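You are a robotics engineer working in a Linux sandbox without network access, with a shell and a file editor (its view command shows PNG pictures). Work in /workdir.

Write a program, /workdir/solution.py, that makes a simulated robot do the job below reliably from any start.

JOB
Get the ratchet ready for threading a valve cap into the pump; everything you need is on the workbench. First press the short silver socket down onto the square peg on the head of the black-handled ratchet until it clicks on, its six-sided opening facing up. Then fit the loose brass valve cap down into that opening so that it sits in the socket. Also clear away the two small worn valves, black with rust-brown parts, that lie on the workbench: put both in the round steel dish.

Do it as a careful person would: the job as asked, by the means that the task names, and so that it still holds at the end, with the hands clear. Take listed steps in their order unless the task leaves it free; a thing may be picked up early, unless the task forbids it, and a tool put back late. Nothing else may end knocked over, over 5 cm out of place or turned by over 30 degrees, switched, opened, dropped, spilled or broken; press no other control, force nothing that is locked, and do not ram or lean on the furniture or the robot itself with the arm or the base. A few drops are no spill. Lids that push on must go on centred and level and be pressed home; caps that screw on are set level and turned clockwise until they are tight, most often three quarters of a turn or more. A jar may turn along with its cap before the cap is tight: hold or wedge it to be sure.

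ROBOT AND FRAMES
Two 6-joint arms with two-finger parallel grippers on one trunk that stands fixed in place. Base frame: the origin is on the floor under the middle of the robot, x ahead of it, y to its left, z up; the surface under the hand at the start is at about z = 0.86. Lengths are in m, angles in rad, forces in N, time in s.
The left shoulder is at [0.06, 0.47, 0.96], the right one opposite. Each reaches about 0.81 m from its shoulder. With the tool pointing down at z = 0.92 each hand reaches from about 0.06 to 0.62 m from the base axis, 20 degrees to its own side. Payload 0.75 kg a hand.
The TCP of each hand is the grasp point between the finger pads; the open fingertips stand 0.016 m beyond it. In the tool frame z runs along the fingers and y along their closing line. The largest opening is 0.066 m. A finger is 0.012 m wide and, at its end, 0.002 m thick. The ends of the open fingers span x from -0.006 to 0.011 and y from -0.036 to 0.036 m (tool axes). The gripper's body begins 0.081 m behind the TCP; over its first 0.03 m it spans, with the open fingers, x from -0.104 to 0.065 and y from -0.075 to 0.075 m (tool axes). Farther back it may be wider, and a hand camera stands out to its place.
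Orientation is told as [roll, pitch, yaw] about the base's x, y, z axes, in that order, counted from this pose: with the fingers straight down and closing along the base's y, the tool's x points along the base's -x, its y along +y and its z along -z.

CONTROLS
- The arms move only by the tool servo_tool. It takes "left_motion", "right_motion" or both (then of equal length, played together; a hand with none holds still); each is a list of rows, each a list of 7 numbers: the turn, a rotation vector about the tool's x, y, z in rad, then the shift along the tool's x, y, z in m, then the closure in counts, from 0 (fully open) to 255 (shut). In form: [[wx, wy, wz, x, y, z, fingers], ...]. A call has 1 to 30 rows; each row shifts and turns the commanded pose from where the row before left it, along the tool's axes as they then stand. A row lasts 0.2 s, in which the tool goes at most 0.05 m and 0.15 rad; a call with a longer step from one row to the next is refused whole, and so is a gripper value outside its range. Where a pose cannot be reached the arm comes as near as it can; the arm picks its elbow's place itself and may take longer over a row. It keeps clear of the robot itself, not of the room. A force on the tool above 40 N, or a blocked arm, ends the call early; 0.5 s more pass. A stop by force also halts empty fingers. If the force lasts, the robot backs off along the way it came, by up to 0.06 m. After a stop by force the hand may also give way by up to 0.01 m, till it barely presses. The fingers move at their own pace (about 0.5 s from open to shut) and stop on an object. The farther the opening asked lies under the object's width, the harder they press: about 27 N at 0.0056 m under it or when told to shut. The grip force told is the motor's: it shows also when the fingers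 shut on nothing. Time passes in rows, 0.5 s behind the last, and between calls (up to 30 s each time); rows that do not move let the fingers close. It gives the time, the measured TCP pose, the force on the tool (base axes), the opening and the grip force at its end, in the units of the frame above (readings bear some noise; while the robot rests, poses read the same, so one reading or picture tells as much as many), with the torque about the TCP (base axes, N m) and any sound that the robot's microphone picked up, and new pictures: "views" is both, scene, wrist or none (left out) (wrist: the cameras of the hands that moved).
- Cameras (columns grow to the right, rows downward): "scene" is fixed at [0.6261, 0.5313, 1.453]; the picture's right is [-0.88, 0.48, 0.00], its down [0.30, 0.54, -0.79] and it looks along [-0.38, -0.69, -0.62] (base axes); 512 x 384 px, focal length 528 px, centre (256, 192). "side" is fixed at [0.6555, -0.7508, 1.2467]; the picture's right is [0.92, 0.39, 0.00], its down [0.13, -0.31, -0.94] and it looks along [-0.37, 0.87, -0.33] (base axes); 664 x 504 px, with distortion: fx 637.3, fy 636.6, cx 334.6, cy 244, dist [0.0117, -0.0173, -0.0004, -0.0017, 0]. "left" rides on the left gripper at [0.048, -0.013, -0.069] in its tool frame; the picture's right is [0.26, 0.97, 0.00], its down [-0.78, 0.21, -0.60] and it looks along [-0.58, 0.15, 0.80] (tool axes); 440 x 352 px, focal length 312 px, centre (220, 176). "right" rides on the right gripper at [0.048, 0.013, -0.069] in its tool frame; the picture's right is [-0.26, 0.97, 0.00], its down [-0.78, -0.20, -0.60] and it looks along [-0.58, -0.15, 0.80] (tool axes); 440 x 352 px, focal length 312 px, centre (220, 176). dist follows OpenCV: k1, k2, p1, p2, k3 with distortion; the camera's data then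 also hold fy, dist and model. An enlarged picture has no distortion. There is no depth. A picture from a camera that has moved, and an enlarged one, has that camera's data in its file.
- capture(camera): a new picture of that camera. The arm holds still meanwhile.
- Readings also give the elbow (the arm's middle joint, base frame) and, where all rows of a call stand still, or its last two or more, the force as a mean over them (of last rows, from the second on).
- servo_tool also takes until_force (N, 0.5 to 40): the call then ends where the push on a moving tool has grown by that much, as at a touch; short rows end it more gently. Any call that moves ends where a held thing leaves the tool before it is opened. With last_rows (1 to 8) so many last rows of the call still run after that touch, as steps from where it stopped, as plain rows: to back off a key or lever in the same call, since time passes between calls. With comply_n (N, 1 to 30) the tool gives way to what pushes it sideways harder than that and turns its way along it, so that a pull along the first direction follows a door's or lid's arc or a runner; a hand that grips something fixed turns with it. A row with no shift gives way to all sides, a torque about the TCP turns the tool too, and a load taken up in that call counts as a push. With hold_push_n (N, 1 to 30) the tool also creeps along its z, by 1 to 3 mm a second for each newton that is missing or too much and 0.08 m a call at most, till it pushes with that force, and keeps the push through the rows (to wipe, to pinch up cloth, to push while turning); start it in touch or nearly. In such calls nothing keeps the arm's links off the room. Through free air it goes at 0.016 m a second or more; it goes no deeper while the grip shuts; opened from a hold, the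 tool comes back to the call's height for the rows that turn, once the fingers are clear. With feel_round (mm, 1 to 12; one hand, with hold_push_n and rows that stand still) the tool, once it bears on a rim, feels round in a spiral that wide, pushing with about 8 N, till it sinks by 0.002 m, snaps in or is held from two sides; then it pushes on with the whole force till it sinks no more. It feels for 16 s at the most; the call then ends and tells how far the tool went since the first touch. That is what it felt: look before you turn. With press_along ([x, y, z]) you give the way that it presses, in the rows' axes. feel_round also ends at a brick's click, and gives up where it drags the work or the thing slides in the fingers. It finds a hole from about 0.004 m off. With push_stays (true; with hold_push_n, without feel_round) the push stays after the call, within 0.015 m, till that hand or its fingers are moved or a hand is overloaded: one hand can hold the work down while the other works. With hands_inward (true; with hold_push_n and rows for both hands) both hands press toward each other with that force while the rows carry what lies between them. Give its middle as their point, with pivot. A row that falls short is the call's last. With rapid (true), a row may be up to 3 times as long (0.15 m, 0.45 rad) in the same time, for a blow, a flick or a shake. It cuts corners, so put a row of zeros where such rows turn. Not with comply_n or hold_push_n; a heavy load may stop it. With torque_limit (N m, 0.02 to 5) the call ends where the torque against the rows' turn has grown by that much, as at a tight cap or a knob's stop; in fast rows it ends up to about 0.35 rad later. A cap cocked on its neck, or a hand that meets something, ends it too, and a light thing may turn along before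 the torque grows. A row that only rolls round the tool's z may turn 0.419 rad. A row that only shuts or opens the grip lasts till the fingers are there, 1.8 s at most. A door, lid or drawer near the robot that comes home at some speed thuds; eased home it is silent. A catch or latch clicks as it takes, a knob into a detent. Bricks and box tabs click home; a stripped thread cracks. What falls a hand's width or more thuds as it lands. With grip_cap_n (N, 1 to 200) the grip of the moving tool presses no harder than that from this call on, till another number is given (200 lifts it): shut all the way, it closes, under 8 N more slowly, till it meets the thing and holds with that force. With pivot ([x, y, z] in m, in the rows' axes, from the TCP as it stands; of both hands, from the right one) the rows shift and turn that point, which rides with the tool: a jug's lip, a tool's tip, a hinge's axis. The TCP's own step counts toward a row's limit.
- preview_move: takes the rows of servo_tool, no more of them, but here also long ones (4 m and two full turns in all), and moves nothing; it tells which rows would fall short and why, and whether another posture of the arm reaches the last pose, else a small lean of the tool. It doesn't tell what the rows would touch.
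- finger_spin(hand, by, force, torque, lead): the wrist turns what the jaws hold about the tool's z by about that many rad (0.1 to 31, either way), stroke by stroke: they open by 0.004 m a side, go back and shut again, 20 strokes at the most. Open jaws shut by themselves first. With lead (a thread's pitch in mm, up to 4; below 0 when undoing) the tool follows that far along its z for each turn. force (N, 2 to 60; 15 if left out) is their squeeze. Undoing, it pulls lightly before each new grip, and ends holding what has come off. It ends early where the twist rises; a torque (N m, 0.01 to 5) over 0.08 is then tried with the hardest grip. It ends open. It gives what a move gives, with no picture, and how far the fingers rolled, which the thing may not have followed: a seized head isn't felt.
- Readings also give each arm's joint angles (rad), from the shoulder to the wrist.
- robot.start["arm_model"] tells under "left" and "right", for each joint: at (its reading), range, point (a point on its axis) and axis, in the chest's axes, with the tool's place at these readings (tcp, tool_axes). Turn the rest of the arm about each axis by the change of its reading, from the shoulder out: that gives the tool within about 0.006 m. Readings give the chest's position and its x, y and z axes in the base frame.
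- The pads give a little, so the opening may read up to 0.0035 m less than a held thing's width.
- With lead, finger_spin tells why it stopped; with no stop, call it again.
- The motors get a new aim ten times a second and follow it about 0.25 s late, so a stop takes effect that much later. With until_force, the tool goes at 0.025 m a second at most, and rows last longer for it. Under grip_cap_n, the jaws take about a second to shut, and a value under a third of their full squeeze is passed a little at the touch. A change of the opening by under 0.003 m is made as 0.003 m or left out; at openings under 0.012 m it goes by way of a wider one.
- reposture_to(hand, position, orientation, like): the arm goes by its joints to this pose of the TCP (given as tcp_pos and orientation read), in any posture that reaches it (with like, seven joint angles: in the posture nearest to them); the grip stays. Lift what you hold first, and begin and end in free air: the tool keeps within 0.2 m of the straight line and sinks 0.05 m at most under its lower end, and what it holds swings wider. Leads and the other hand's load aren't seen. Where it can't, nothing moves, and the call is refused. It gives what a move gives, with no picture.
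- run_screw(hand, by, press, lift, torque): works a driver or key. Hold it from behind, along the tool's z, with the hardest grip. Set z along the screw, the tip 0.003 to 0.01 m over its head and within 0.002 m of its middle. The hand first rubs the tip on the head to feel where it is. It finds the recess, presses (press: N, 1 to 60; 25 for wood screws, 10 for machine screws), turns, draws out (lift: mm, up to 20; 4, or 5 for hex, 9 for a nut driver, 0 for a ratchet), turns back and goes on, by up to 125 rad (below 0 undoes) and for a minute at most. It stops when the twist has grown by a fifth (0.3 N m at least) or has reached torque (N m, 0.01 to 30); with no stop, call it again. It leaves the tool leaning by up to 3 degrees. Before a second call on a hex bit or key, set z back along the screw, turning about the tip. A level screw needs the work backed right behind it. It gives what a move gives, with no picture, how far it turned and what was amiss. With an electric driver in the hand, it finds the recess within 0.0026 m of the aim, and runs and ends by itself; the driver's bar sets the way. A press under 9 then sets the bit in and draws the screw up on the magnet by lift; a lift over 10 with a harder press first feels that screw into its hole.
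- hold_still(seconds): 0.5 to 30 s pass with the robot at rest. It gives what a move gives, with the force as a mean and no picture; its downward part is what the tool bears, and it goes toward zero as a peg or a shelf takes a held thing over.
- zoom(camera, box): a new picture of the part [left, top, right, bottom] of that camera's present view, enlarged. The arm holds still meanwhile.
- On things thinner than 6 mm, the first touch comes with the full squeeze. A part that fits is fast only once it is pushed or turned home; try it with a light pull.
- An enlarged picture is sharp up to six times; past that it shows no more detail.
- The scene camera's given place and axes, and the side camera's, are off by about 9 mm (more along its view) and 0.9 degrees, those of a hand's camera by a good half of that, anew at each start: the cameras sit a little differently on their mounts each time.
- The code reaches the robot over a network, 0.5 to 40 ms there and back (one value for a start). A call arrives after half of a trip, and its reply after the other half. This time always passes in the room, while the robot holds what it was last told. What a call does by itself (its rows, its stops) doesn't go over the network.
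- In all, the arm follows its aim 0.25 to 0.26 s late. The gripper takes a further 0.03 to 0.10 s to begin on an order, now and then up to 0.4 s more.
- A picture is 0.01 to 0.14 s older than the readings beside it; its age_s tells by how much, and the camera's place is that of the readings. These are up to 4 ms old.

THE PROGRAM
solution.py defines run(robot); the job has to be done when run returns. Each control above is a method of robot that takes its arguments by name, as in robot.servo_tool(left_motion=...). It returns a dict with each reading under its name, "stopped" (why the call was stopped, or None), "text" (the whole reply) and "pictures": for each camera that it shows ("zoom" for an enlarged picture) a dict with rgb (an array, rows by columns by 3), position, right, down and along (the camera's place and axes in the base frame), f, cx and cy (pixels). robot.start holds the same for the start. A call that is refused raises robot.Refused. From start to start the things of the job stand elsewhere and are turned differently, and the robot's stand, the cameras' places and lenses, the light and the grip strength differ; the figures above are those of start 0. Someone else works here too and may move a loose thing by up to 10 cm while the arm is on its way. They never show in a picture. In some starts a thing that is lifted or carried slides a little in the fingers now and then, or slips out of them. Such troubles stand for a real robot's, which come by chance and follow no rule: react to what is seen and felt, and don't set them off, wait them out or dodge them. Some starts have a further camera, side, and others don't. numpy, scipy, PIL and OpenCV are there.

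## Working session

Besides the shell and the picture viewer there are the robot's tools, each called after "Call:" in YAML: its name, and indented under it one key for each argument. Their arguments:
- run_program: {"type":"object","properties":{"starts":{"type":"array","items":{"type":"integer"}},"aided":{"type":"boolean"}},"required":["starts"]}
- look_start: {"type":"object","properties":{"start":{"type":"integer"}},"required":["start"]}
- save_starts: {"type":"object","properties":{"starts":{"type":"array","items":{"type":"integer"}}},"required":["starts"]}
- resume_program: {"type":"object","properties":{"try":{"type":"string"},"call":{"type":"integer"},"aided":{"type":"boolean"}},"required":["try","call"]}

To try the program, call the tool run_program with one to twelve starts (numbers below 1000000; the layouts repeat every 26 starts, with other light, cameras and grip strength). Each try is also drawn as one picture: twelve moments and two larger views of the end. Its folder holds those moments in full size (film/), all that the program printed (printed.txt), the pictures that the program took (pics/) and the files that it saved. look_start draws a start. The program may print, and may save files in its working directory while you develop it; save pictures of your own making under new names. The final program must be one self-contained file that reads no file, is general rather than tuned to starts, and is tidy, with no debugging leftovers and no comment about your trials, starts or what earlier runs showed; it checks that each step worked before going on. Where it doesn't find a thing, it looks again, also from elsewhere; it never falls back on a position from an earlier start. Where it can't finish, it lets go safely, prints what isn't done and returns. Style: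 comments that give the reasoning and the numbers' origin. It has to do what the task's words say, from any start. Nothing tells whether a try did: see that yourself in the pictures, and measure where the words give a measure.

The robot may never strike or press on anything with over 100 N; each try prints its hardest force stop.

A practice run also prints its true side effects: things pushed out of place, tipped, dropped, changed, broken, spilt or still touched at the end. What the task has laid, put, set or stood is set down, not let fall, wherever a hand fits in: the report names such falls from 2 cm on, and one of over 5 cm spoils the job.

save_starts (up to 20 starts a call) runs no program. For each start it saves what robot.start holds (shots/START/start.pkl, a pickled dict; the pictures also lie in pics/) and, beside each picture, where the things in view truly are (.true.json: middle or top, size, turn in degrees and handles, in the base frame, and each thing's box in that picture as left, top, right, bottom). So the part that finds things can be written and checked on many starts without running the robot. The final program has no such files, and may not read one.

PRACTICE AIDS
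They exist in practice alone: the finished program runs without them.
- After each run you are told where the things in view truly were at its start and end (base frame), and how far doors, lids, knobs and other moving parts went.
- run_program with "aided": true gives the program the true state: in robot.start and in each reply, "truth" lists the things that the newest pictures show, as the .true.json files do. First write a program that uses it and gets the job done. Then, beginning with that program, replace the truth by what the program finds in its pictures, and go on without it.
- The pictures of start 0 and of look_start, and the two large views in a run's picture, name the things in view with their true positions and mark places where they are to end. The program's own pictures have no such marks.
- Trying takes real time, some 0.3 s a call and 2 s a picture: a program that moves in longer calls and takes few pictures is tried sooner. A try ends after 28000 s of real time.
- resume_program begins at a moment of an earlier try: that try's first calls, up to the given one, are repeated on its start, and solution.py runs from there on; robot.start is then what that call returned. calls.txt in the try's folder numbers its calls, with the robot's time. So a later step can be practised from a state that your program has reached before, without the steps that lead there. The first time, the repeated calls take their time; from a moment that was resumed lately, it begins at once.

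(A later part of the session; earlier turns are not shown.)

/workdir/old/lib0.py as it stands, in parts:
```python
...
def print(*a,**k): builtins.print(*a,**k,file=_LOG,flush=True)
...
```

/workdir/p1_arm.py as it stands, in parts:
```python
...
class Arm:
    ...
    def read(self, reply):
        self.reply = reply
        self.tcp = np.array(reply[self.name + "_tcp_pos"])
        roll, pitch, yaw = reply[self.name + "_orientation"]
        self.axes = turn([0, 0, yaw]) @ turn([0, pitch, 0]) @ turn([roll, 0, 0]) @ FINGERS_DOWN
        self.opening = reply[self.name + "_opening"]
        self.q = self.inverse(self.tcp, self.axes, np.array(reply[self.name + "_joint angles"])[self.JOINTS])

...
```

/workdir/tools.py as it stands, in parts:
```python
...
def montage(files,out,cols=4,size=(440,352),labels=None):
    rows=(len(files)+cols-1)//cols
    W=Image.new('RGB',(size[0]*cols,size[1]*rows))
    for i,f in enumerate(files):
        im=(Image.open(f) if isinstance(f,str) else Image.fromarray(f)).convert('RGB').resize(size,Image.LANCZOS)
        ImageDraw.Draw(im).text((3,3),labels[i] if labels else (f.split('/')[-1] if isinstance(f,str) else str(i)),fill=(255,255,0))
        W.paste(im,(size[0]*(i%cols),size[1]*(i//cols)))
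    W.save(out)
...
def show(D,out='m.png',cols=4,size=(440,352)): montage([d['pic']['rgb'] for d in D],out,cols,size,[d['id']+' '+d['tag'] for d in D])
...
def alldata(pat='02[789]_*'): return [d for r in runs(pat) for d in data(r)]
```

```bash
cd /workdir && cat d0_log.py d1_aided.py tools.py vt.py t_f1.py
```

```text
import builtins, pickle
_LOG=open('log.txt','w')
def log(*a): builtins.print(*a,file=_LOG,flush=True)
np.set_printoptions(legacy='1.25',suppress=True,linewidth=200)
def mm(v): return (np.array(v)*1e3).round(1)
NM={'wrench socket':'socket','brass valve cap':'cap','worn valve':'valve','steel parts dish':'dish','ratchet wrench drive':'ratchet'}
DATA=[]
def keep(tag,arm,reply,cam):
    p=dict(reply['pictures'][cam]);p['png']=cv2.imencode('.png',p.pop('rgb'))[1]
    DATA.append(dict(tag=tag,arm=arm.name,pic=p,tcp=arm.tcp,axes=arm.axes,opening=arm.opening,truth=reply.get('truth'),clock=arm.reply['clock']))
    pickle.dump(DATA,open('data.pkl','wb'))
def tf(r,name): return [t for t in r['truth'] if t['name']==name]
def things_of(r):
    out=[]
    for t in r['truth']:
        k=NM.get(t['name'])
        if not k: continue
        c=np.array(t['centre'])
        if k in KINDS: out.append(Thing(k,c-KINDS[k].height/2*UP,np.radians(t['yaw']),score=t['tilt']))
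        elif k=='dish': out.append(Thing(k,np.r_[c[:2],BENCH]))
        else:
            w=tf(r,'ratchet wrench')
            y=w[0]['yaw'] if w else -90
            out.append(Thing(k,np.r_[c[:2],BENCH],np.radians(y+180),score=np.radians(5.5+y+90+t['now'])))
    return out
class Job:
    def __init__(s,robot):
        s.robot=robot;s.arms=[Arm(robot,'left'),Arm(robot,'right')];s.things=things_of(robot.start)
    def shot(s,arm,tag):
        r=s.robot.capture(camera=arm.name);keep(tag,arm,r,arm.name);s.pic=r['pictures'][arm.name];return things_of(r)
    def zoom(s,arm,X,half,tag):
        p=s.pic;d=X-p['position'];z=d@p['along'];u,v=p['cx']+p['f']*(d@p['right'])/z,p['cy']+p['f']*(d@p['down'])/z
        b=np.array([u-half,v-0.8*half,u+half,v+0.8*half]);b[::2]+=max(0,-b[0])-max(0,b[2]-440);b[1::2]+=max(0,-b[1])-max(0,b[3]-352)
        r=s.robot.zoom(camera=arm.name,box=[int(x) for x in b]);keep(tag,arm,r,'zoom')
    def see(s,arm,thing,tag):
        l=[t for t in s.shot(arm,tag) if t.kind==thing.kind]
        return min(l,key=lambda t:span(t.foot,thing.foot)) if l else None
    def park(s,arm,y=0.29):
        arm.travel(np.array([0.27,-arm.mirror*y,1.13]),hand_axes(0,-0.1),1.0,0.045)
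    def survey(s):
        seen=[]
        for a in s.arms:
            if a.closure: a.fingers(FULL_OPENING)
            s.park(a);seen+=s.shot(a,'survey')
        for a in s.arms:
            s.park(a,0.09);seen+=s.shot(a,'survey');s.park(a)
        s.things=[]
        for t in seen:
            if not any(u.kind==t.kind and span(u.foot,t.foot)<0.005 for u in s.things): s.things.append(t)
    def one(s,k): return [t for t in s.things if t.kind==k][0]
    def fetch(s,t,arms,leans=ALL_LEANS):
        k=KINDS[t.kind];oth=[u for u in s.things if u is not t];op=k.width+0.024
        yaws=ALL_YAWS if t.kind=='valve' else t.yaw+np.arange(6)*np.pi/3
        hold=t.foot+k.grip_height*UP
        ways=[next(approaches(a,hold,yaws,leans,op,oth),None) for a in arms]
        w=min([w for w in ways if w],key=lambda w:w.cost);a=w.arm
        log('fetch',t.kind,a.name,'cost %.1f yaw %.0f lean %.0f'%(w.cost,np.degrees(w.yaw),np.degrees(w.lean)))
        back=w.axes[:,2]*0.04/w.axes[2,2];a.fingers(op);a.travel(w.tcp(hold)+back,w.axes,0.98);a.place(w.tcp(hold)+back,w.axes,tries=1)
        n=s.see(a,t,'hover_'+t.kind)
        if n is None or span(n.foot,t.foot)>0.005: log('MOVED before hover',t.kind,n and (mm(n.foot-t.foot),n.score));raise Setback('moved')
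        a.shift(-0.9*back);a.place(w.tcp(hold),w.axes,0.0015,2);log('  err',mm(a.tcp-w.tcp(hold)),mm(a.lag))
        n=s.see(a,t,'around_'+t.kind)
        if n is None or span(n.foot,t.foot)>0.005: log('MOVED after hover',t.kind,n and (mm(n.foot-t.foot),n.score));raise Setback('moved')
        a.fingers(0);log('  opening',a.opening);s.held=t.kind
        a.shift(0.012*UP,0.004);n=s.see(a,t,'held_'+t.kind);log('  held',mm(n.foot-t.foot),n.score,np.degrees(n.yaw-t.yaw))
        s.things.remove(t)
        return w,n
    def socket(s):
        w,n=s.fetch(s.one('socket'),s.arms[:1],np.radians([15,22]));a=w.arm;peg=s.one('ratchet')
        foot=a.axes.T@(n.foot-a.tcp);S=a.axes.T@turn([0,0,nearest(n.yaw,w.yaw,np.pi/3)])
        def pose(yaw,tilt,d,z):
            R=turn(np.cross(-UP,heading(u))*tilt)@turn([0,0,yaw])@S.T
            return peg.foot+(PEG_TOP+z)*UP+d-R@foot,R
        T=np.radians(20)
        for att in range(6):
            out=bearing(peg.foot-a.shoulder);u=nearest(peg.score+np.pi/4,out,np.pi/2);U=heading(u)
            key=np.radians([30,60,0][att%3])
            for rep in range(3):
                yaw=nearest(peg.score+key,out,np.pi/2)
                look=pose(yaw,T,-0.030*heading(yaw+np.pi/2),0.011)
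                a.travel(*look,look[0][2],0.025);a.place(*look,tries=1)
                seen=s.shot(a,'look_peg');s.zoom(a,peg.foot+0.028*UP,60,'zoom_peg')
                n=[t for t in seen if t.kind=='socket'][0];old=peg;peg=[t for t in seen if t.kind=='ratchet'][0]
                ax=a.axes@S[:,2];f=n.foot+0.016*UP-0.016*ax;log('  inhand change',mm(a.axes.T@(f-a.tcp)-foot),'tilt',n.score,'peg moved',mm(peg.foot-old.foot));foot=a.axes.T@(f-a.tcp)
                if span(peg.foot,old.foot)<0.01:break
            yaw=nearest(peg.score+key,yaw,np.pi/2);u=nearest(peg.score+np.pi/4,u,np.pi/2);U=heading(u)
            D=0.0042
            a.place(*pose(yaw,T,-D*U,0.003));log('  hover err',mm(a.tcp-pose(yaw,T,-D*U,0.003)[0]),'q',a.q.round(2))
            def tr(tag):
                e=a.tcp+a.axes@foot-peg.foot-PEG_TOP*UP;log('    ',tag,'along %.1f across %.1f z %.1f'%(e@U*1e3,e@np.cross(UP,U)*1e3,e[2]*1e3),a.reply[a.name+'_contact_force'],'snap' in a.reply['text']);return e
            a.follow([pose(yaw,T,-D*U,z) for z in (0.001,-0.0015,-0.003)]);tr('low')
            for c in (0,1):
                a.follow([pose(yaw,T,D*U*(c-j/3),-0.003) for j in (2,1,0)]);tr('slide')
            for f in (0.75,0.5,0.25,0):
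                a.follow([pose(yaw,T*g,D*U,-0.003-0.005*(1-g)) for g in (f+0.17,f+0.08,f)]);e=tr('up')
            seen=s.shot(a,'after_try');n=[t for t in seen if t.kind=='socket'][0];p2=[t for t in seen if t.kind=='ratchet'][0]
            log('TRY',att,'depth',mm(e[2]),'true z',mm(n.foot[2]-0.8925),'rel',mm(n.foot-p2.foot)[:2],'relyaw %.1f'%np.degrees(nearest(n.yaw-p2.score,0,np.pi/2)),'tilt',n.score,'drive %.1f'%np.degrees(p2.score-peg.score),'drag',mm(p2.foot-peg.foot))
            if e[2]<-0.0045:
                for k in range(8):
                    J=a.forward(a.q)[2];a.play([a.commanded_joints()+J[:3].T@-UP*0.015]);tr('press')
                    if 'snap' in a.reply['text']:break
                a.restart_path();a.follow([(a.tcp,a.axes)]);a.fingers(0.05);a.shift(-0.045*a.axes[:,2])
                seen=s.shot(a,'seated');n=[t for t in seen if t.kind=='socket'][0];log('SEATED',n.foot,n.score)
                s.things=[t for t in s.things if t.kind!='ratchet']+[n,[t for t in seen if t.kind=='ratchet'][0]];return
            a.shift(0.012*UP,0.003);peg=p2
        raise RuntimeError('no fit')
    def cap(s):
        w,n=s.fetch(s.one('cap'),s.arms[:1]);a=w.arm;so=s.one('socket')
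        foot=a.axes.T@(n.foot-a.tcp);S=a.axes.T@turn([0,0,nearest(n.yaw,w.yaw,np.pi/3)])
        def pose(d,z):
            R=turn([0,0,yaw])@S.T
            return so.foot+(0.032+z)*UP+d-R@foot,R
        yaw=nearest(so.yaw,bearing(so.foot-a.shoulder),np.pi/3)
        look=pose(-0.030*heading(yaw+np.pi/2),0.010);a.travel(*look,look[0][2],0.025);a.place(*look,tries=1)
        seen=s.shot(a,'look_socket');n=[t for t in seen if t.kind=='cap'][0];so=[t for t in seen if t.kind=='socket'][0];foot=a.axes.T@(n.foot-a.tcp)
        yaw+=nearest(so.yaw-n.yaw,0,np.pi/3)
        a.place(*pose(0,0.004));n=s.see(a,n,'over_socket');log('   over',mm(n.foot-so.foot-0.032*UP),n.score);foot=a.axes.T@(n.foot-a.tcp);a.place(*pose(0,0.003))
        for z in (-0.003,-0.008,-0.013,-0.018):
            a.follow([pose(0,z+dz) for dz in (0.004,0.002,0)]);n=s.see(a,Thing('cap',so.foot),'cap_in') if z<-0.015 else [t for t in things_of(a.reply) if t.kind=='cap'][0];log('   cap',mm(n.foot-so.foot-0.032*UP),n.score,np.degrees(nearest(n.yaw-so.yaw,0,np.pi/3)).round(),a.reply[a.name+'_contact_force'])
        a.fingers(0.046);a.shift(-0.04*a.axes[:,2]);n=s.see(a,n,'cap_done');log('CAP',mm(n.foot-so.foot-0.032*UP),n.score,np.degrees(nearest(n.yaw-so.yaw,0,np.pi/3)).round());s.things.append(n)
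    def valve(s,t):
        d=s.one('dish');R=s.arms[1]
        k=KINDS['valve'];direct=next(approaches(R,t.foot+k.grip_height*UP,ALL_YAWS,ALL_LEANS,0.04,[u for u in s.things if u is not t]),None)
        direct=direct is not None and direct.cost<4
        s.park(s.arms[0 if direct else 1])
        w,n=s.fetch(t,[R] if direct else s.arms[:1]);a=w.arm
        if direct: spots=[d.foot+0.025*heading(y)+0.014*UP for y in np.arange(6)*np.pi/3]
        else: spots=[np.array([x,y,BENCH]) for x in (0.3,0.35,0.4,0.44) for y in (-0.1,-0.05,0,0.05)]
        best=[]
        for p in spots:
            if not direct and span(p,d.foot)<0.1:continue
            c=next(approaches(a,p+k.grip_height*UP,ALL_YAWS,[w.lean] if not direct else ALL_LEANS[ALL_LEANS<=w.lean+1e-6],0.03,s.things),None)
            c2=next(approaches(R,p+k.grip_height*UP,ALL_YAWS,ALL_LEANS,0.04,s.things),None)
            if c and c2: best.append((c.cost+c2.cost+3*abs(c.lean-w.lean),c,p))
        _,c,p=min(best,key=lambda b:b[0]);tcp=c.tcp(p+k.grip_height*UP)
        a.travel(tcp+0.045*UP,c.axes,0.955,0.025);a.place(tcp+0.045*UP,c.axes,tries=1);n=s.see(a,d,'look_dish')
        if direct and span(n.foot,d.foot)>0.005: log('MOVED dish',mm(n.foot-d.foot))
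        a.shift(-0.04*UP,0.012);a.place(tcp,c.axes,tries=1);n=s.see(a,replace(t,foot=p),'set_valve');log('  set',mm(n.foot-p),n.score)
        a.fingers(0.03);a.shift(0.06*UP);n=s.see(a,n,'valve_done');log('VALVE',direct,n.foot,n.score);s.things.append(n)
    def go(s):
        for rnd in range(6):
            s.survey()
            try:
                for k in ('socket','cap'):
                    t=s.one(k)
                    if t.score>20 and t.foot[2]<0.87:
                        log('TIPPED',k);a=s.arms[0];w=next(approaches(a,t.foot+0.03*UP,ALL_YAWS,ALL_LEANS,0.05,[]))
                        a.travel(w.tcp(t.foot+0.02*UP)-0.05*w.axes[:,2],w.axes,0.98);s.shot(a,'lying_'+k)
                if s.one('socket').foot[2]<0.87 and s.one('socket').score<20: s.socket()
                if s.one('cap').foot[2]<0.87 and s.one('cap').score<20 and s.one('socket').foot[2]>0.87: s.cap()
                while True:
                    l=[t for t in s.things if t.kind=='valve' and span(t.foot,s.one('dish').foot)>0.07]
                    if not l:break
                    s.valve(l[0])
                break
            except Setback as e:
                log('SETBACK',e,[a.tcp for a in s.arms if a.tcp[2]<1],max(a.reply['clock'] for a in s.arms))
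                for a in s.arms:
                    if a.tcp[2]<1.0:
                        a.fingers(0.05);s.shot(a,'setback');a.shift(0.06*UP);s.shot(a,'setback')
        s.survey()
def run(robot):
    try: Job(robot).go()
    except Exception:
        import traceback;log(traceback.format_exc()[-600:])
import json,glob,pickle,numpy as np
def truth(s):
    out={}
    for f in sorted(glob.glob(f'shots/{s}/pics/*.true.json')):
        for t in json.load(open(f))['things']:
            out[(t['name'],tuple(t['centre']))]=t
    return list(out.values())
def start(s): return pickle.load(open(f'shots/{s}/start.pkl','rb'))
from PIL import Image, ImageDraw
def montage(files,out,cols=4,size=(440,352),labels=None):
    rows=(len(files)+cols-1)//cols
    W=Image.new('RGB',(size[0]*cols,size[1]*rows))
    for i,f in enumerate(files):
        im=(Image.open(f) if isinstance(f,str) else Image.fromarray(f)).convert('RGB').resize(size,Image.LANCZOS)
        ImageDraw.Draw(im).text((3,3),labels[i] if labels else (f.split('/')[-1] if isinstance(f,str) else str(i)),fill=(255,255,0))
        W.paste(im,(size[0]*(i%cols),size[1]*(i//cols)))
    W.save(out)
import cv2
def loadpic(f):
    j=json.load(open(f.replace('.png','.json')));j={k:(np.array(v) if isinstance(v,list) else v) for k,v in j.items()}
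    j['rgb']=np.array(Image.open(f).convert('RGB'));return j
def pr(p,X):
    d=np.asarray(X)-p['position'];z=d@p['along']
    return np.stack([p['cx']+p['f']*(d@p['right'])/z,p['cy']+p['f']*(d@p['down'])/z],-1)
def topview(p,c,half,n=500):
    g=np.linspace(half,-half,n);X=np.stack(np.broadcast_arrays(c[0]+g[:,None],c[1]+g[None,:],c[2]),-1)
    uv=pr(p,X).astype(np.float32)-0.5
    return cv2.remap(p['rgb'],uv[...,0],uv[...,1],cv2.INTER_LINEAR)
def data(run):
    D=pickle.load(open(f'runs/{run}/data.pkl','rb'))
    for i,d in enumerate(D):
        d['pic']['rgb']=cv2.imdecode(d['pic'].pop('png'),1);d['id']='%s#%d'%(run.replace('_start','s'),i)
    return D
def show(D,out='m.png',cols=4,size=(440,352)): montage([d['pic']['rgb'] for d in D],out,cols,size,[d['id']+' '+d['tag'] for d in D])
import os
def runs(pat='02[789]_*'): return sorted(os.path.basename(os.path.dirname(f)) for f in glob.glob(f'runs/{pat}/data.pkl'))
def alldata(pat='02[789]_*'): return [d for r in runs(pat) for d in data(r)]
from tools import *
exec(''.join(open(f).read() for f in ('p0_head.py','p1_arm.py','p2_plan.py','p3_fit.py')))
np.set_printoptions(legacy='1.25',suppress=True,linewidth=200,precision=2)
def draw(view,items,box=None,scale=2,gain=1.0):
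    im=np.clip(view.rgb*gain,0,255).astype(np.uint8)
    if box is None: box=(0,0,im.shape[1],im.shape[0])
    M=np.float32([[scale,0,-scale*box[0]],[0,scale,-scale*box[1]]])
    im=cv2.warpAffine(im,M,(int(scale*(box[2]-box[0])),int(scale*(box[3]-box[1]))),flags=cv2.INTER_CUBIC)
    for k,(shape,fit) in enumerate(items):
        _,px,_=shape.outline(view,fit.axes,fit.foot)
        for p in px: cv2.circle(im,tuple(np.round((p-box[:2])*scale*8).astype(int).clip(-99999,99999).tolist()),8,[(255,0,0),(0,255,255),(0,255,0)][k%3],-1,cv2.LINE_AA,3)
    return im
def around(view,shape,fit,m=1.25):
    _,px,_=shape.outline(view,fit.axes,fit.foot);c=(px.min(0)+px.max(0))/2;h=np.ptp(px,axis=0).max()/2*m
    return np.r_[c-h,c+h]
def crop(view,items,size=300,m=1.25,gain=1.0):
    b=around(view,*items[0],m);return draw(view,items,b,size/(b[2]-b[0]),gain)
def gn(res,x,sp,it=8,fs=0.7):
    from scipy.optimize._numdiff import approx_derivative,group_columns
    sp=sp.tocsr();g=group_columns(sp)
    for k in range(it):
        f=res(x);J=approx_derivative(res,x,method='2-point',abs_step=1e-6,sparsity=(sp,g),f0=f).toarray()
        w=np.where(np.arange(len(f))<res.n,1/(1+(f/fs)**2),1.0);x=x-np.linalg.solve(J.T@(w[:,None]*J)+1e-3*np.eye(len(x)),J.T@(w*f))
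    return x,res(x)
exec(open('vt.py').read())
from scipy.optimize import least_squares
def segs(P,w):
    sx,sy,ux,uy,t,a,dz,xh,bh,h1,h2_,cr=P;out=[]
    for s in (-1,1):
        lo=np.array([-a,s*w/2,0.016]);hi=np.array([a,s*w/2,0.016+dz]);h2=hi+[0,s*t,0]
        out+=[(lo+(hi-lo)*.1,lo+(hi-lo)*.9,0.0008),(lo+0.001*np.array([sx,s*sy,-1]),lo+0.035*np.array([sx,s*sy,-1]),0.002),(h2+0.001*np.array([ux,s*uy,-1]),h2+0.018*np.array([ux,s*uy,-1]),0.0015)]
        ap=np.array([xh,s*(w/2+sy*bh),0.016-bh])
        out+=[(ap+0.001*np.array([h,s*sy,-1]),ap+0.016*np.array([h,s*sy,-1]),0.0012) for h in (h1,h2_)]+[(hi+0.01*np.array([cr,s*sy,-1]),hi+0.028*np.array([cr,s*sy,-1]),0.002)]
    return out
def shape(P,w):
    S=Shape()
    for a,b,sp in segs(P,w): S.line(a,b,-UP,-UP,spacing=sp)
    return S
def toolview(ds):
    d=ds[0];p=dict(d['pic']);A=d['axes']
    p['position']=A.T@(p['position']-d['tcp'])
    for k in ('right','down','along'):p[k]=A.T@p[k]
    p['rgb']=np.exp(np.mean([np.log(e['pic']['rgb']+10.) for e in ds],0))-10
    return View(p)
sets=[]
for r in runs():
    D=data(r)
    for arm in ('left','right'):
        ds=[d for d in D if d['arm']==arm and d['tag']=='survey']
        vs=[(toolview(ds[:2]),np.mean([d['opening'] for d in ds[:2]]))]
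        for d in D:
            if d['arm']==arm and d['tag'] in('hover_valve','hover_cap','valve_done'): vs.append((toolview([d]),d['opening']))
        sets.append((r+arm,vs))
P=np.array([-0.3492,0.0958,0.2075,0.4214,0.0024,0.0049,0,0,0.02,0.1,-0.3,0.1]);I=np.eye(3);SL=[.02,.02,.02,.008,.008,.008]
n,vs=[q for q in sets if q[0]=='029_start6left'][0];v,w=vs[0];sh=np.array([5.5,-0.7,-2.4])*1e-3
def f(x):
    S=segs(np.r_[P[:7],x],w);o=[]
    ap=S[9][0]-(S[9][1]-S[9][0])/15;o+=list(v.pixels(ap+sh)-[350,193.5])
    for j,q in ((9,(440,262)),(10,(392,352)),(11,(440,216))):
        a,b=v.pixels(np.array(S[j][:2])+sh);t=(b-a)/np.linalg.norm(b-a);o.append((q-a)@[t[1],-t[0]])
    return o
P[7:]=least_squares(f,P[7:],x_scale=[.01,.01,1,1,1]).x;print(P.tolist())
fits=[]
for n,vs in sets:
    v,w=vs[0];fits.append(search(v,shape(P,w),[Fit(I,v.axes[2]*k) for k in np.arange(-.018,.02,.003)],0.016,SL,v.axes[2]))
for it in range(4):
    obs=[]
    for i,((n,vs),f) in enumerate(zip(sets,fits)):
        for v,w in vs[:4]:
            S=segs(P,w)
            for j,(a,b,sp) in enumerate(S):
                X=(a+np.linspace(0,1,10)[:,None]*(b-a))@f.axes.T+f.foot;px=v.pixels(X);t=px[-1]-px[0];t/=np.linalg.norm(t);nn=np.tile([t[1],-t[0]],(10,1))
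                o,st=v.edges_near(px,nn,5 if it<2 else 3);ok=(st>0.4)&v.shows(px)
                if ok.sum()>3: obs.append((i,v,w,j,(px+o[:,None]*nn)[ok]))
    def res(x):
        out=[];Rs=[turn(x[15+6*i:18+6*i]) for i in range(len(sets))];C={}
        for i,v,w,j,q in obs:
            if w not in C:C[w]=segs(x[:12],w)
            a,b,_=C[w][j];a,b=v.pixels(np.array([a,b])@Rs[i].T+x[12+6*i:15+6*i]);t=(b-a)/np.linalg.norm(b-a);out.append((q-a)@[t[1],-t[0]])
        out.append(x[12:].reshape(-1,6)[:,3:].ravel()/0.004);out.append([x[6]/0.00001])
        return np.concatenate(out)
    x0=np.r_[P,np.concatenate([np.r_[f.foot,turn_vector(f.axes)] for f in fits])]
    from scipy.sparse import lil_matrix
    sp=lil_matrix((len(res(x0)),len(x0)),dtype=int);k=0
    for i,v,w,j,q in obs: sp[k:k+len(q),:12]=1;sp[k:k+len(q),12+6*i:18+6*i]=1;k+=len(q)
    for i in range(len(sets)):
        for c in range(3): sp[k+3*i+c,15+6*i+c]=1
    sp[-1,6]=1
    res.n=k;x,fun=gn(res,x0,sp);P=x[:12];X=x[12:].reshape(-1,6)
    fits=[Fit(turn(x[3:]),x[:3]) for x in X];print(np.round(P,4).tolist(),np.median(abs(fun)))
print('mean',X.mean(0)*1e3,'sd',X.std(0)*1e3)
ims=[];lab=[];SC=[]
for (n,vs),x in zip(sets,X):
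    v,w=vs[0];S=shape(P,w);f=search(v,S,[Fit(I,v.axes[2]*k) for k in np.arange(-.018,.02,.003)],0.016,SL,v.axes[2])
    if abs(f.foot-x[:3]).max()>0.001:print(n,x*1e3,(f.foot-x[:3])*1e3,round(f.score,2))
    SC.append(f.score);ims.append(draw(v,[(S,f)],scale=2,gain=1.5));lab.append(n)
k=[0,1,4,5,22,23];montage([ims[i] for i in k],'m.png',3,(600,480),[lab[i] for i in k])
print(np.sort(SC))
pickle.dump({n:x for (n,_),x in zip(sets,X)},open('mounts.pkl','wb'))
```

```bash
cd /workdir && cat > t_a.py <<'E'
exec(open('vt.py').read())
D=alldata()
import collections
print(collections.Counter(d['tag'] for d in D))
L=[d for d in D if d['tag']=='survey']
show([L[i] for i in (0,1,2,3,48,49,50,51,100,101,102,103)],'m.png')
print(D[0]['truth'][:3])
E
python t_a.py
```

```text
Counter({'survey': 152, 'look_peg': 38, 'zoom_peg': 38, 'after_try': 37, 'hover_valve': 34, 'around_valve': 34, 'held_valve': 34, 'look_dish': 30, 'set_valve': 30, 'valve_done': 30, 'setback': 26, 'hover_socket': 22, 'around_socket': 16, 'held_socket': 16, 'hover_cap': 14, 'cap_in': 14, 'seated': 13, 'around_cap': 12, 'held_cap': 12, 'look_socket': 10, 'cap_done': 10, 'over_socket': 8, 'lying_cap': 2, 'lying_socket': 1})
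[{'name': 'ratchet wrench drive', 'centre': [0.31, -0.008, 0.887], 'moves': 'turns', 'axis': [0.0, 0.0, 1.0], 'pivot': [0.31, -0.008, 0.882], 'now': -0.0, 'shut_open': [0.0, 360.0]}, {'name': 'brass valve cap', 'centre': [0.401, 0.074, 0.873], 'size': [0.025, 0.022, 0.025], 'yaw': 63.0, 'tilt': 0, 'foot_top_z': [0.86, 0.885]}, {'name': 'wrench socket', 'centre': [0.46, 0.225, 0.876], 'size': [0.032, 0.029, 0.032], 'yaw': -172.0, 'tilt': 0, 'foot_top_z': [0.86, 0.892]}]
```

View /workdir/m.png

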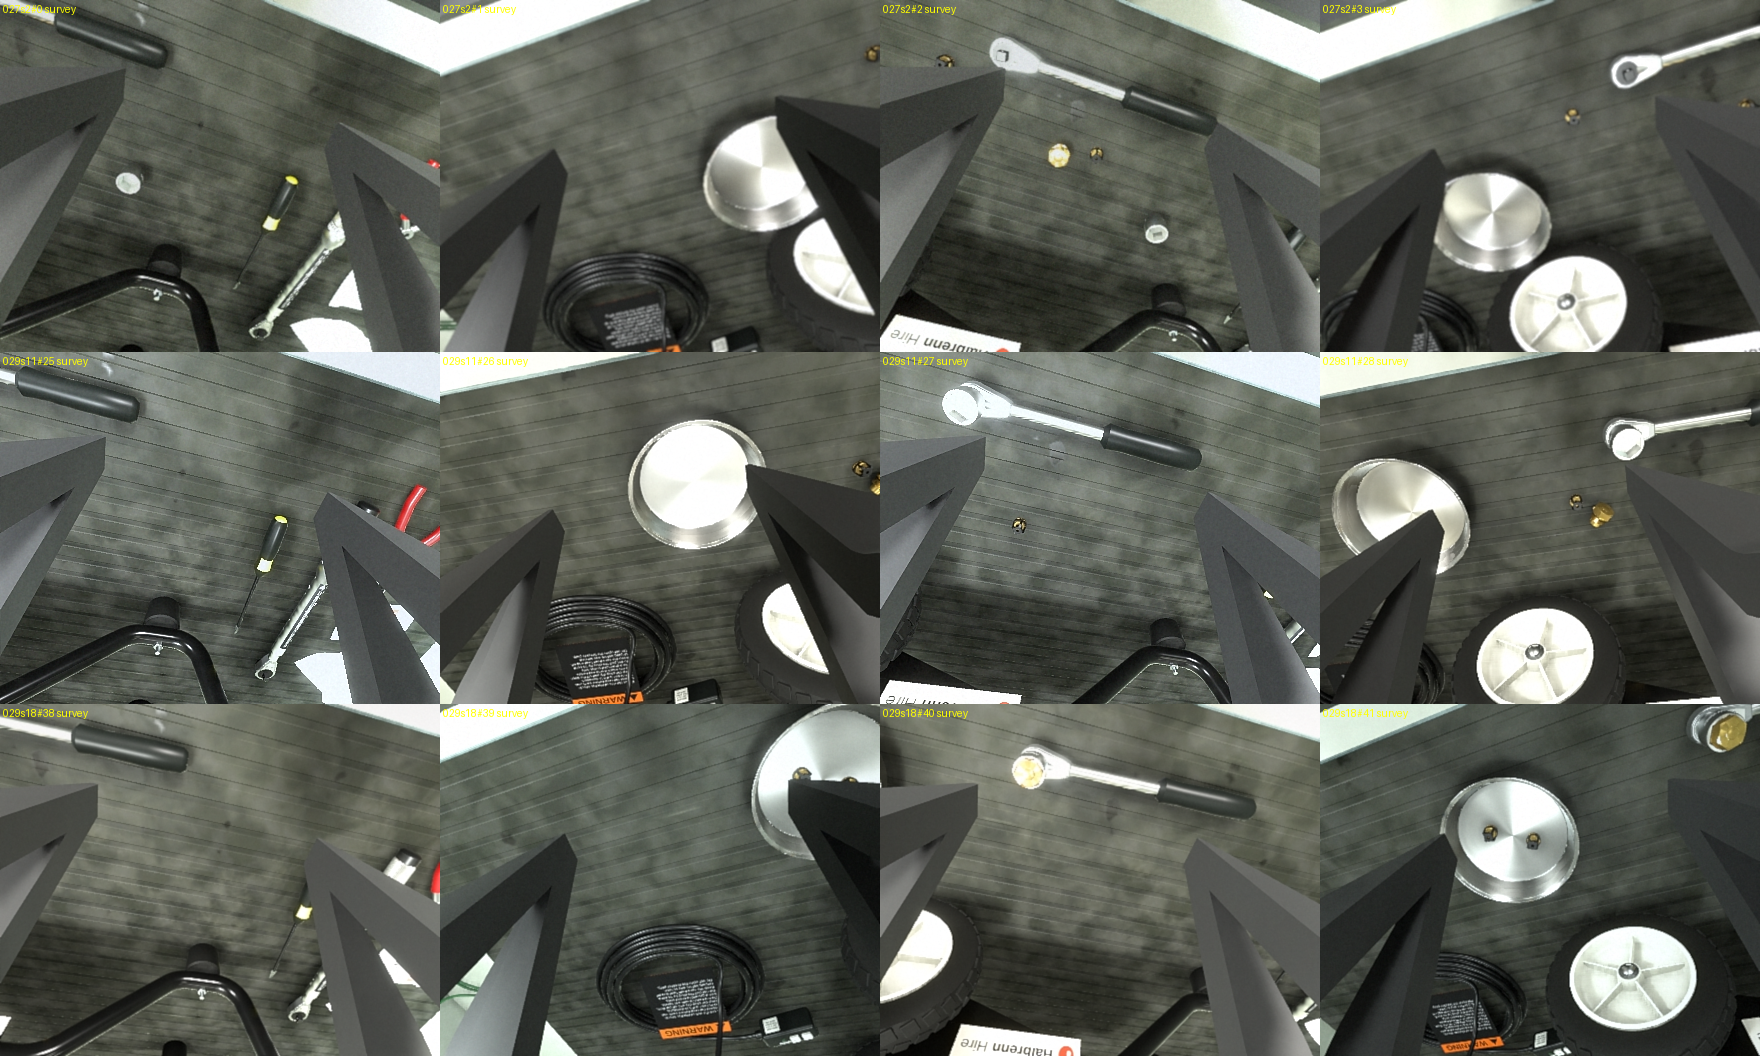

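```bash
cd /workdir && cat > t_a.py <<'E'
exec(open('vt.py').read())
D=alldata()
def T(t): return [d for d in D if d['tag']==t]
L=[T('hover_socket')[i] for i in (1,5)]+[T('around_socket')[5],T('held_socket')[8]]+[T('look_peg')[3],T('zoom_peg')[3],T('after_try')[10],T('seated')[3]]+[T('hover_cap')[3],T('around_cap')[3],T('look_socket')[3],T('over_socket')[3]]+[T('cap_done')[3],T('hover_valve')[3],T('around_valve')[3],T('look_dish')[5]]
show(L,'m.png')
E
python t_a.py
```

```text
(no output)
```

View /workdir/m.png

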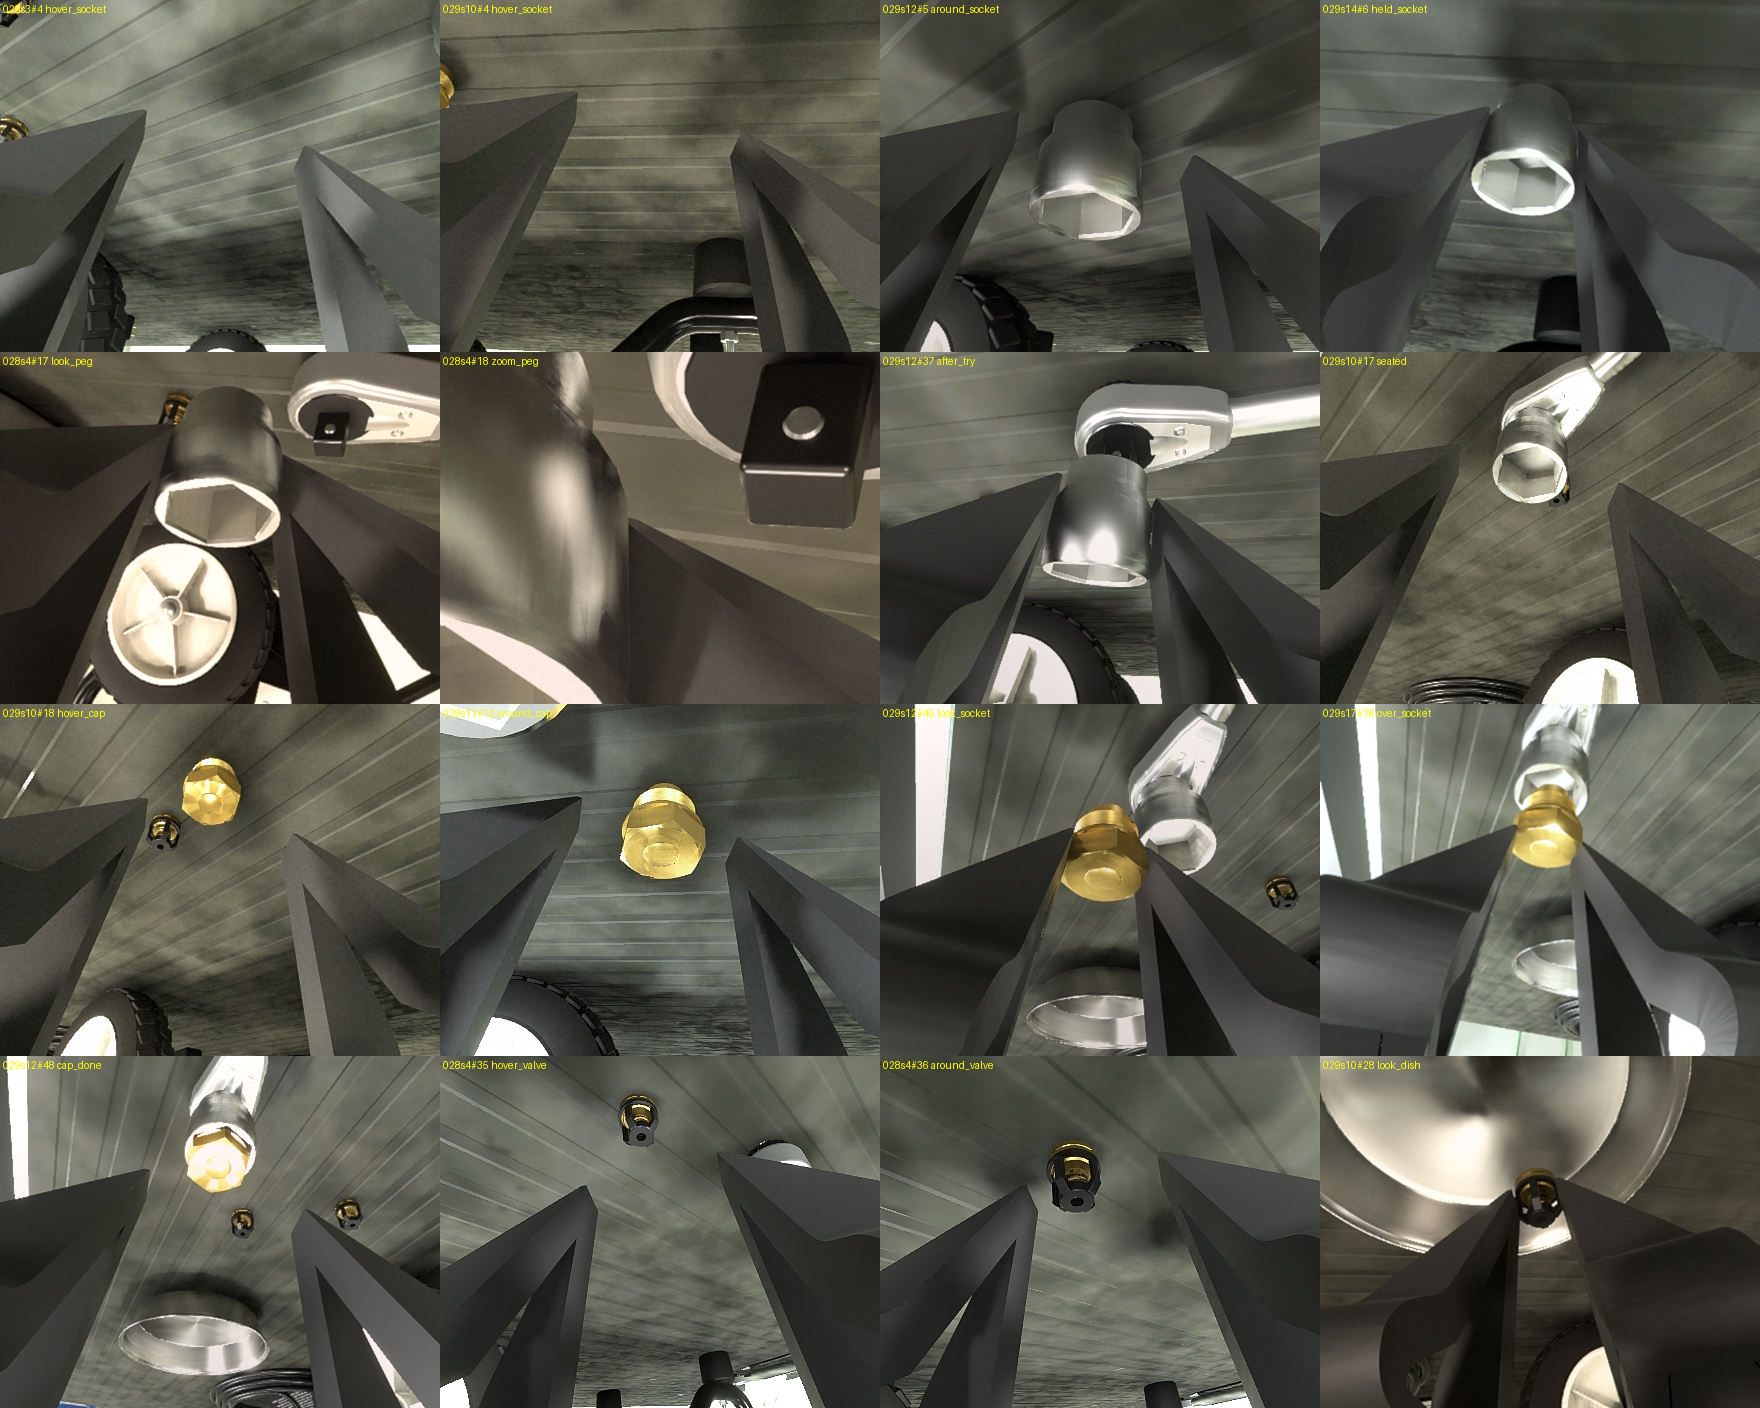

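```bash
cd /workdir && cat > t_a.py <<'E'
exec(open('vt.py').read())
D=alldata()
def T(t): return [d for d in D if d['tag']==t]
def cr(d,c,h,gain=1.2):
    im=d['pic']['rgb'];s=440/(2*h);M=np.float32([[s,0,-s*(c[0]-h)],[0,s,-s*(c[1]-h)]])
    return cv2.warpAffine((255*(im/255.)**0.7).astype(np.uint8),M,(440,440),flags=cv2.INTER_CUBIC)
ims=[cr(T('around_socket')[i],(215,150),100) for i in (2,7,9,12)]+[cr(T('around_cap')[i],(220,130),70) for i in (1,5,7)]+[cr(T('held_cap')[2],(220,130),70)]+[cr(T('around_valve')[i],(205,120),60) for i in (1,3,9,20)]
montage(ims,'m.png',4,(440,440))
E
python t_a.py
```

```text
(no output)
```

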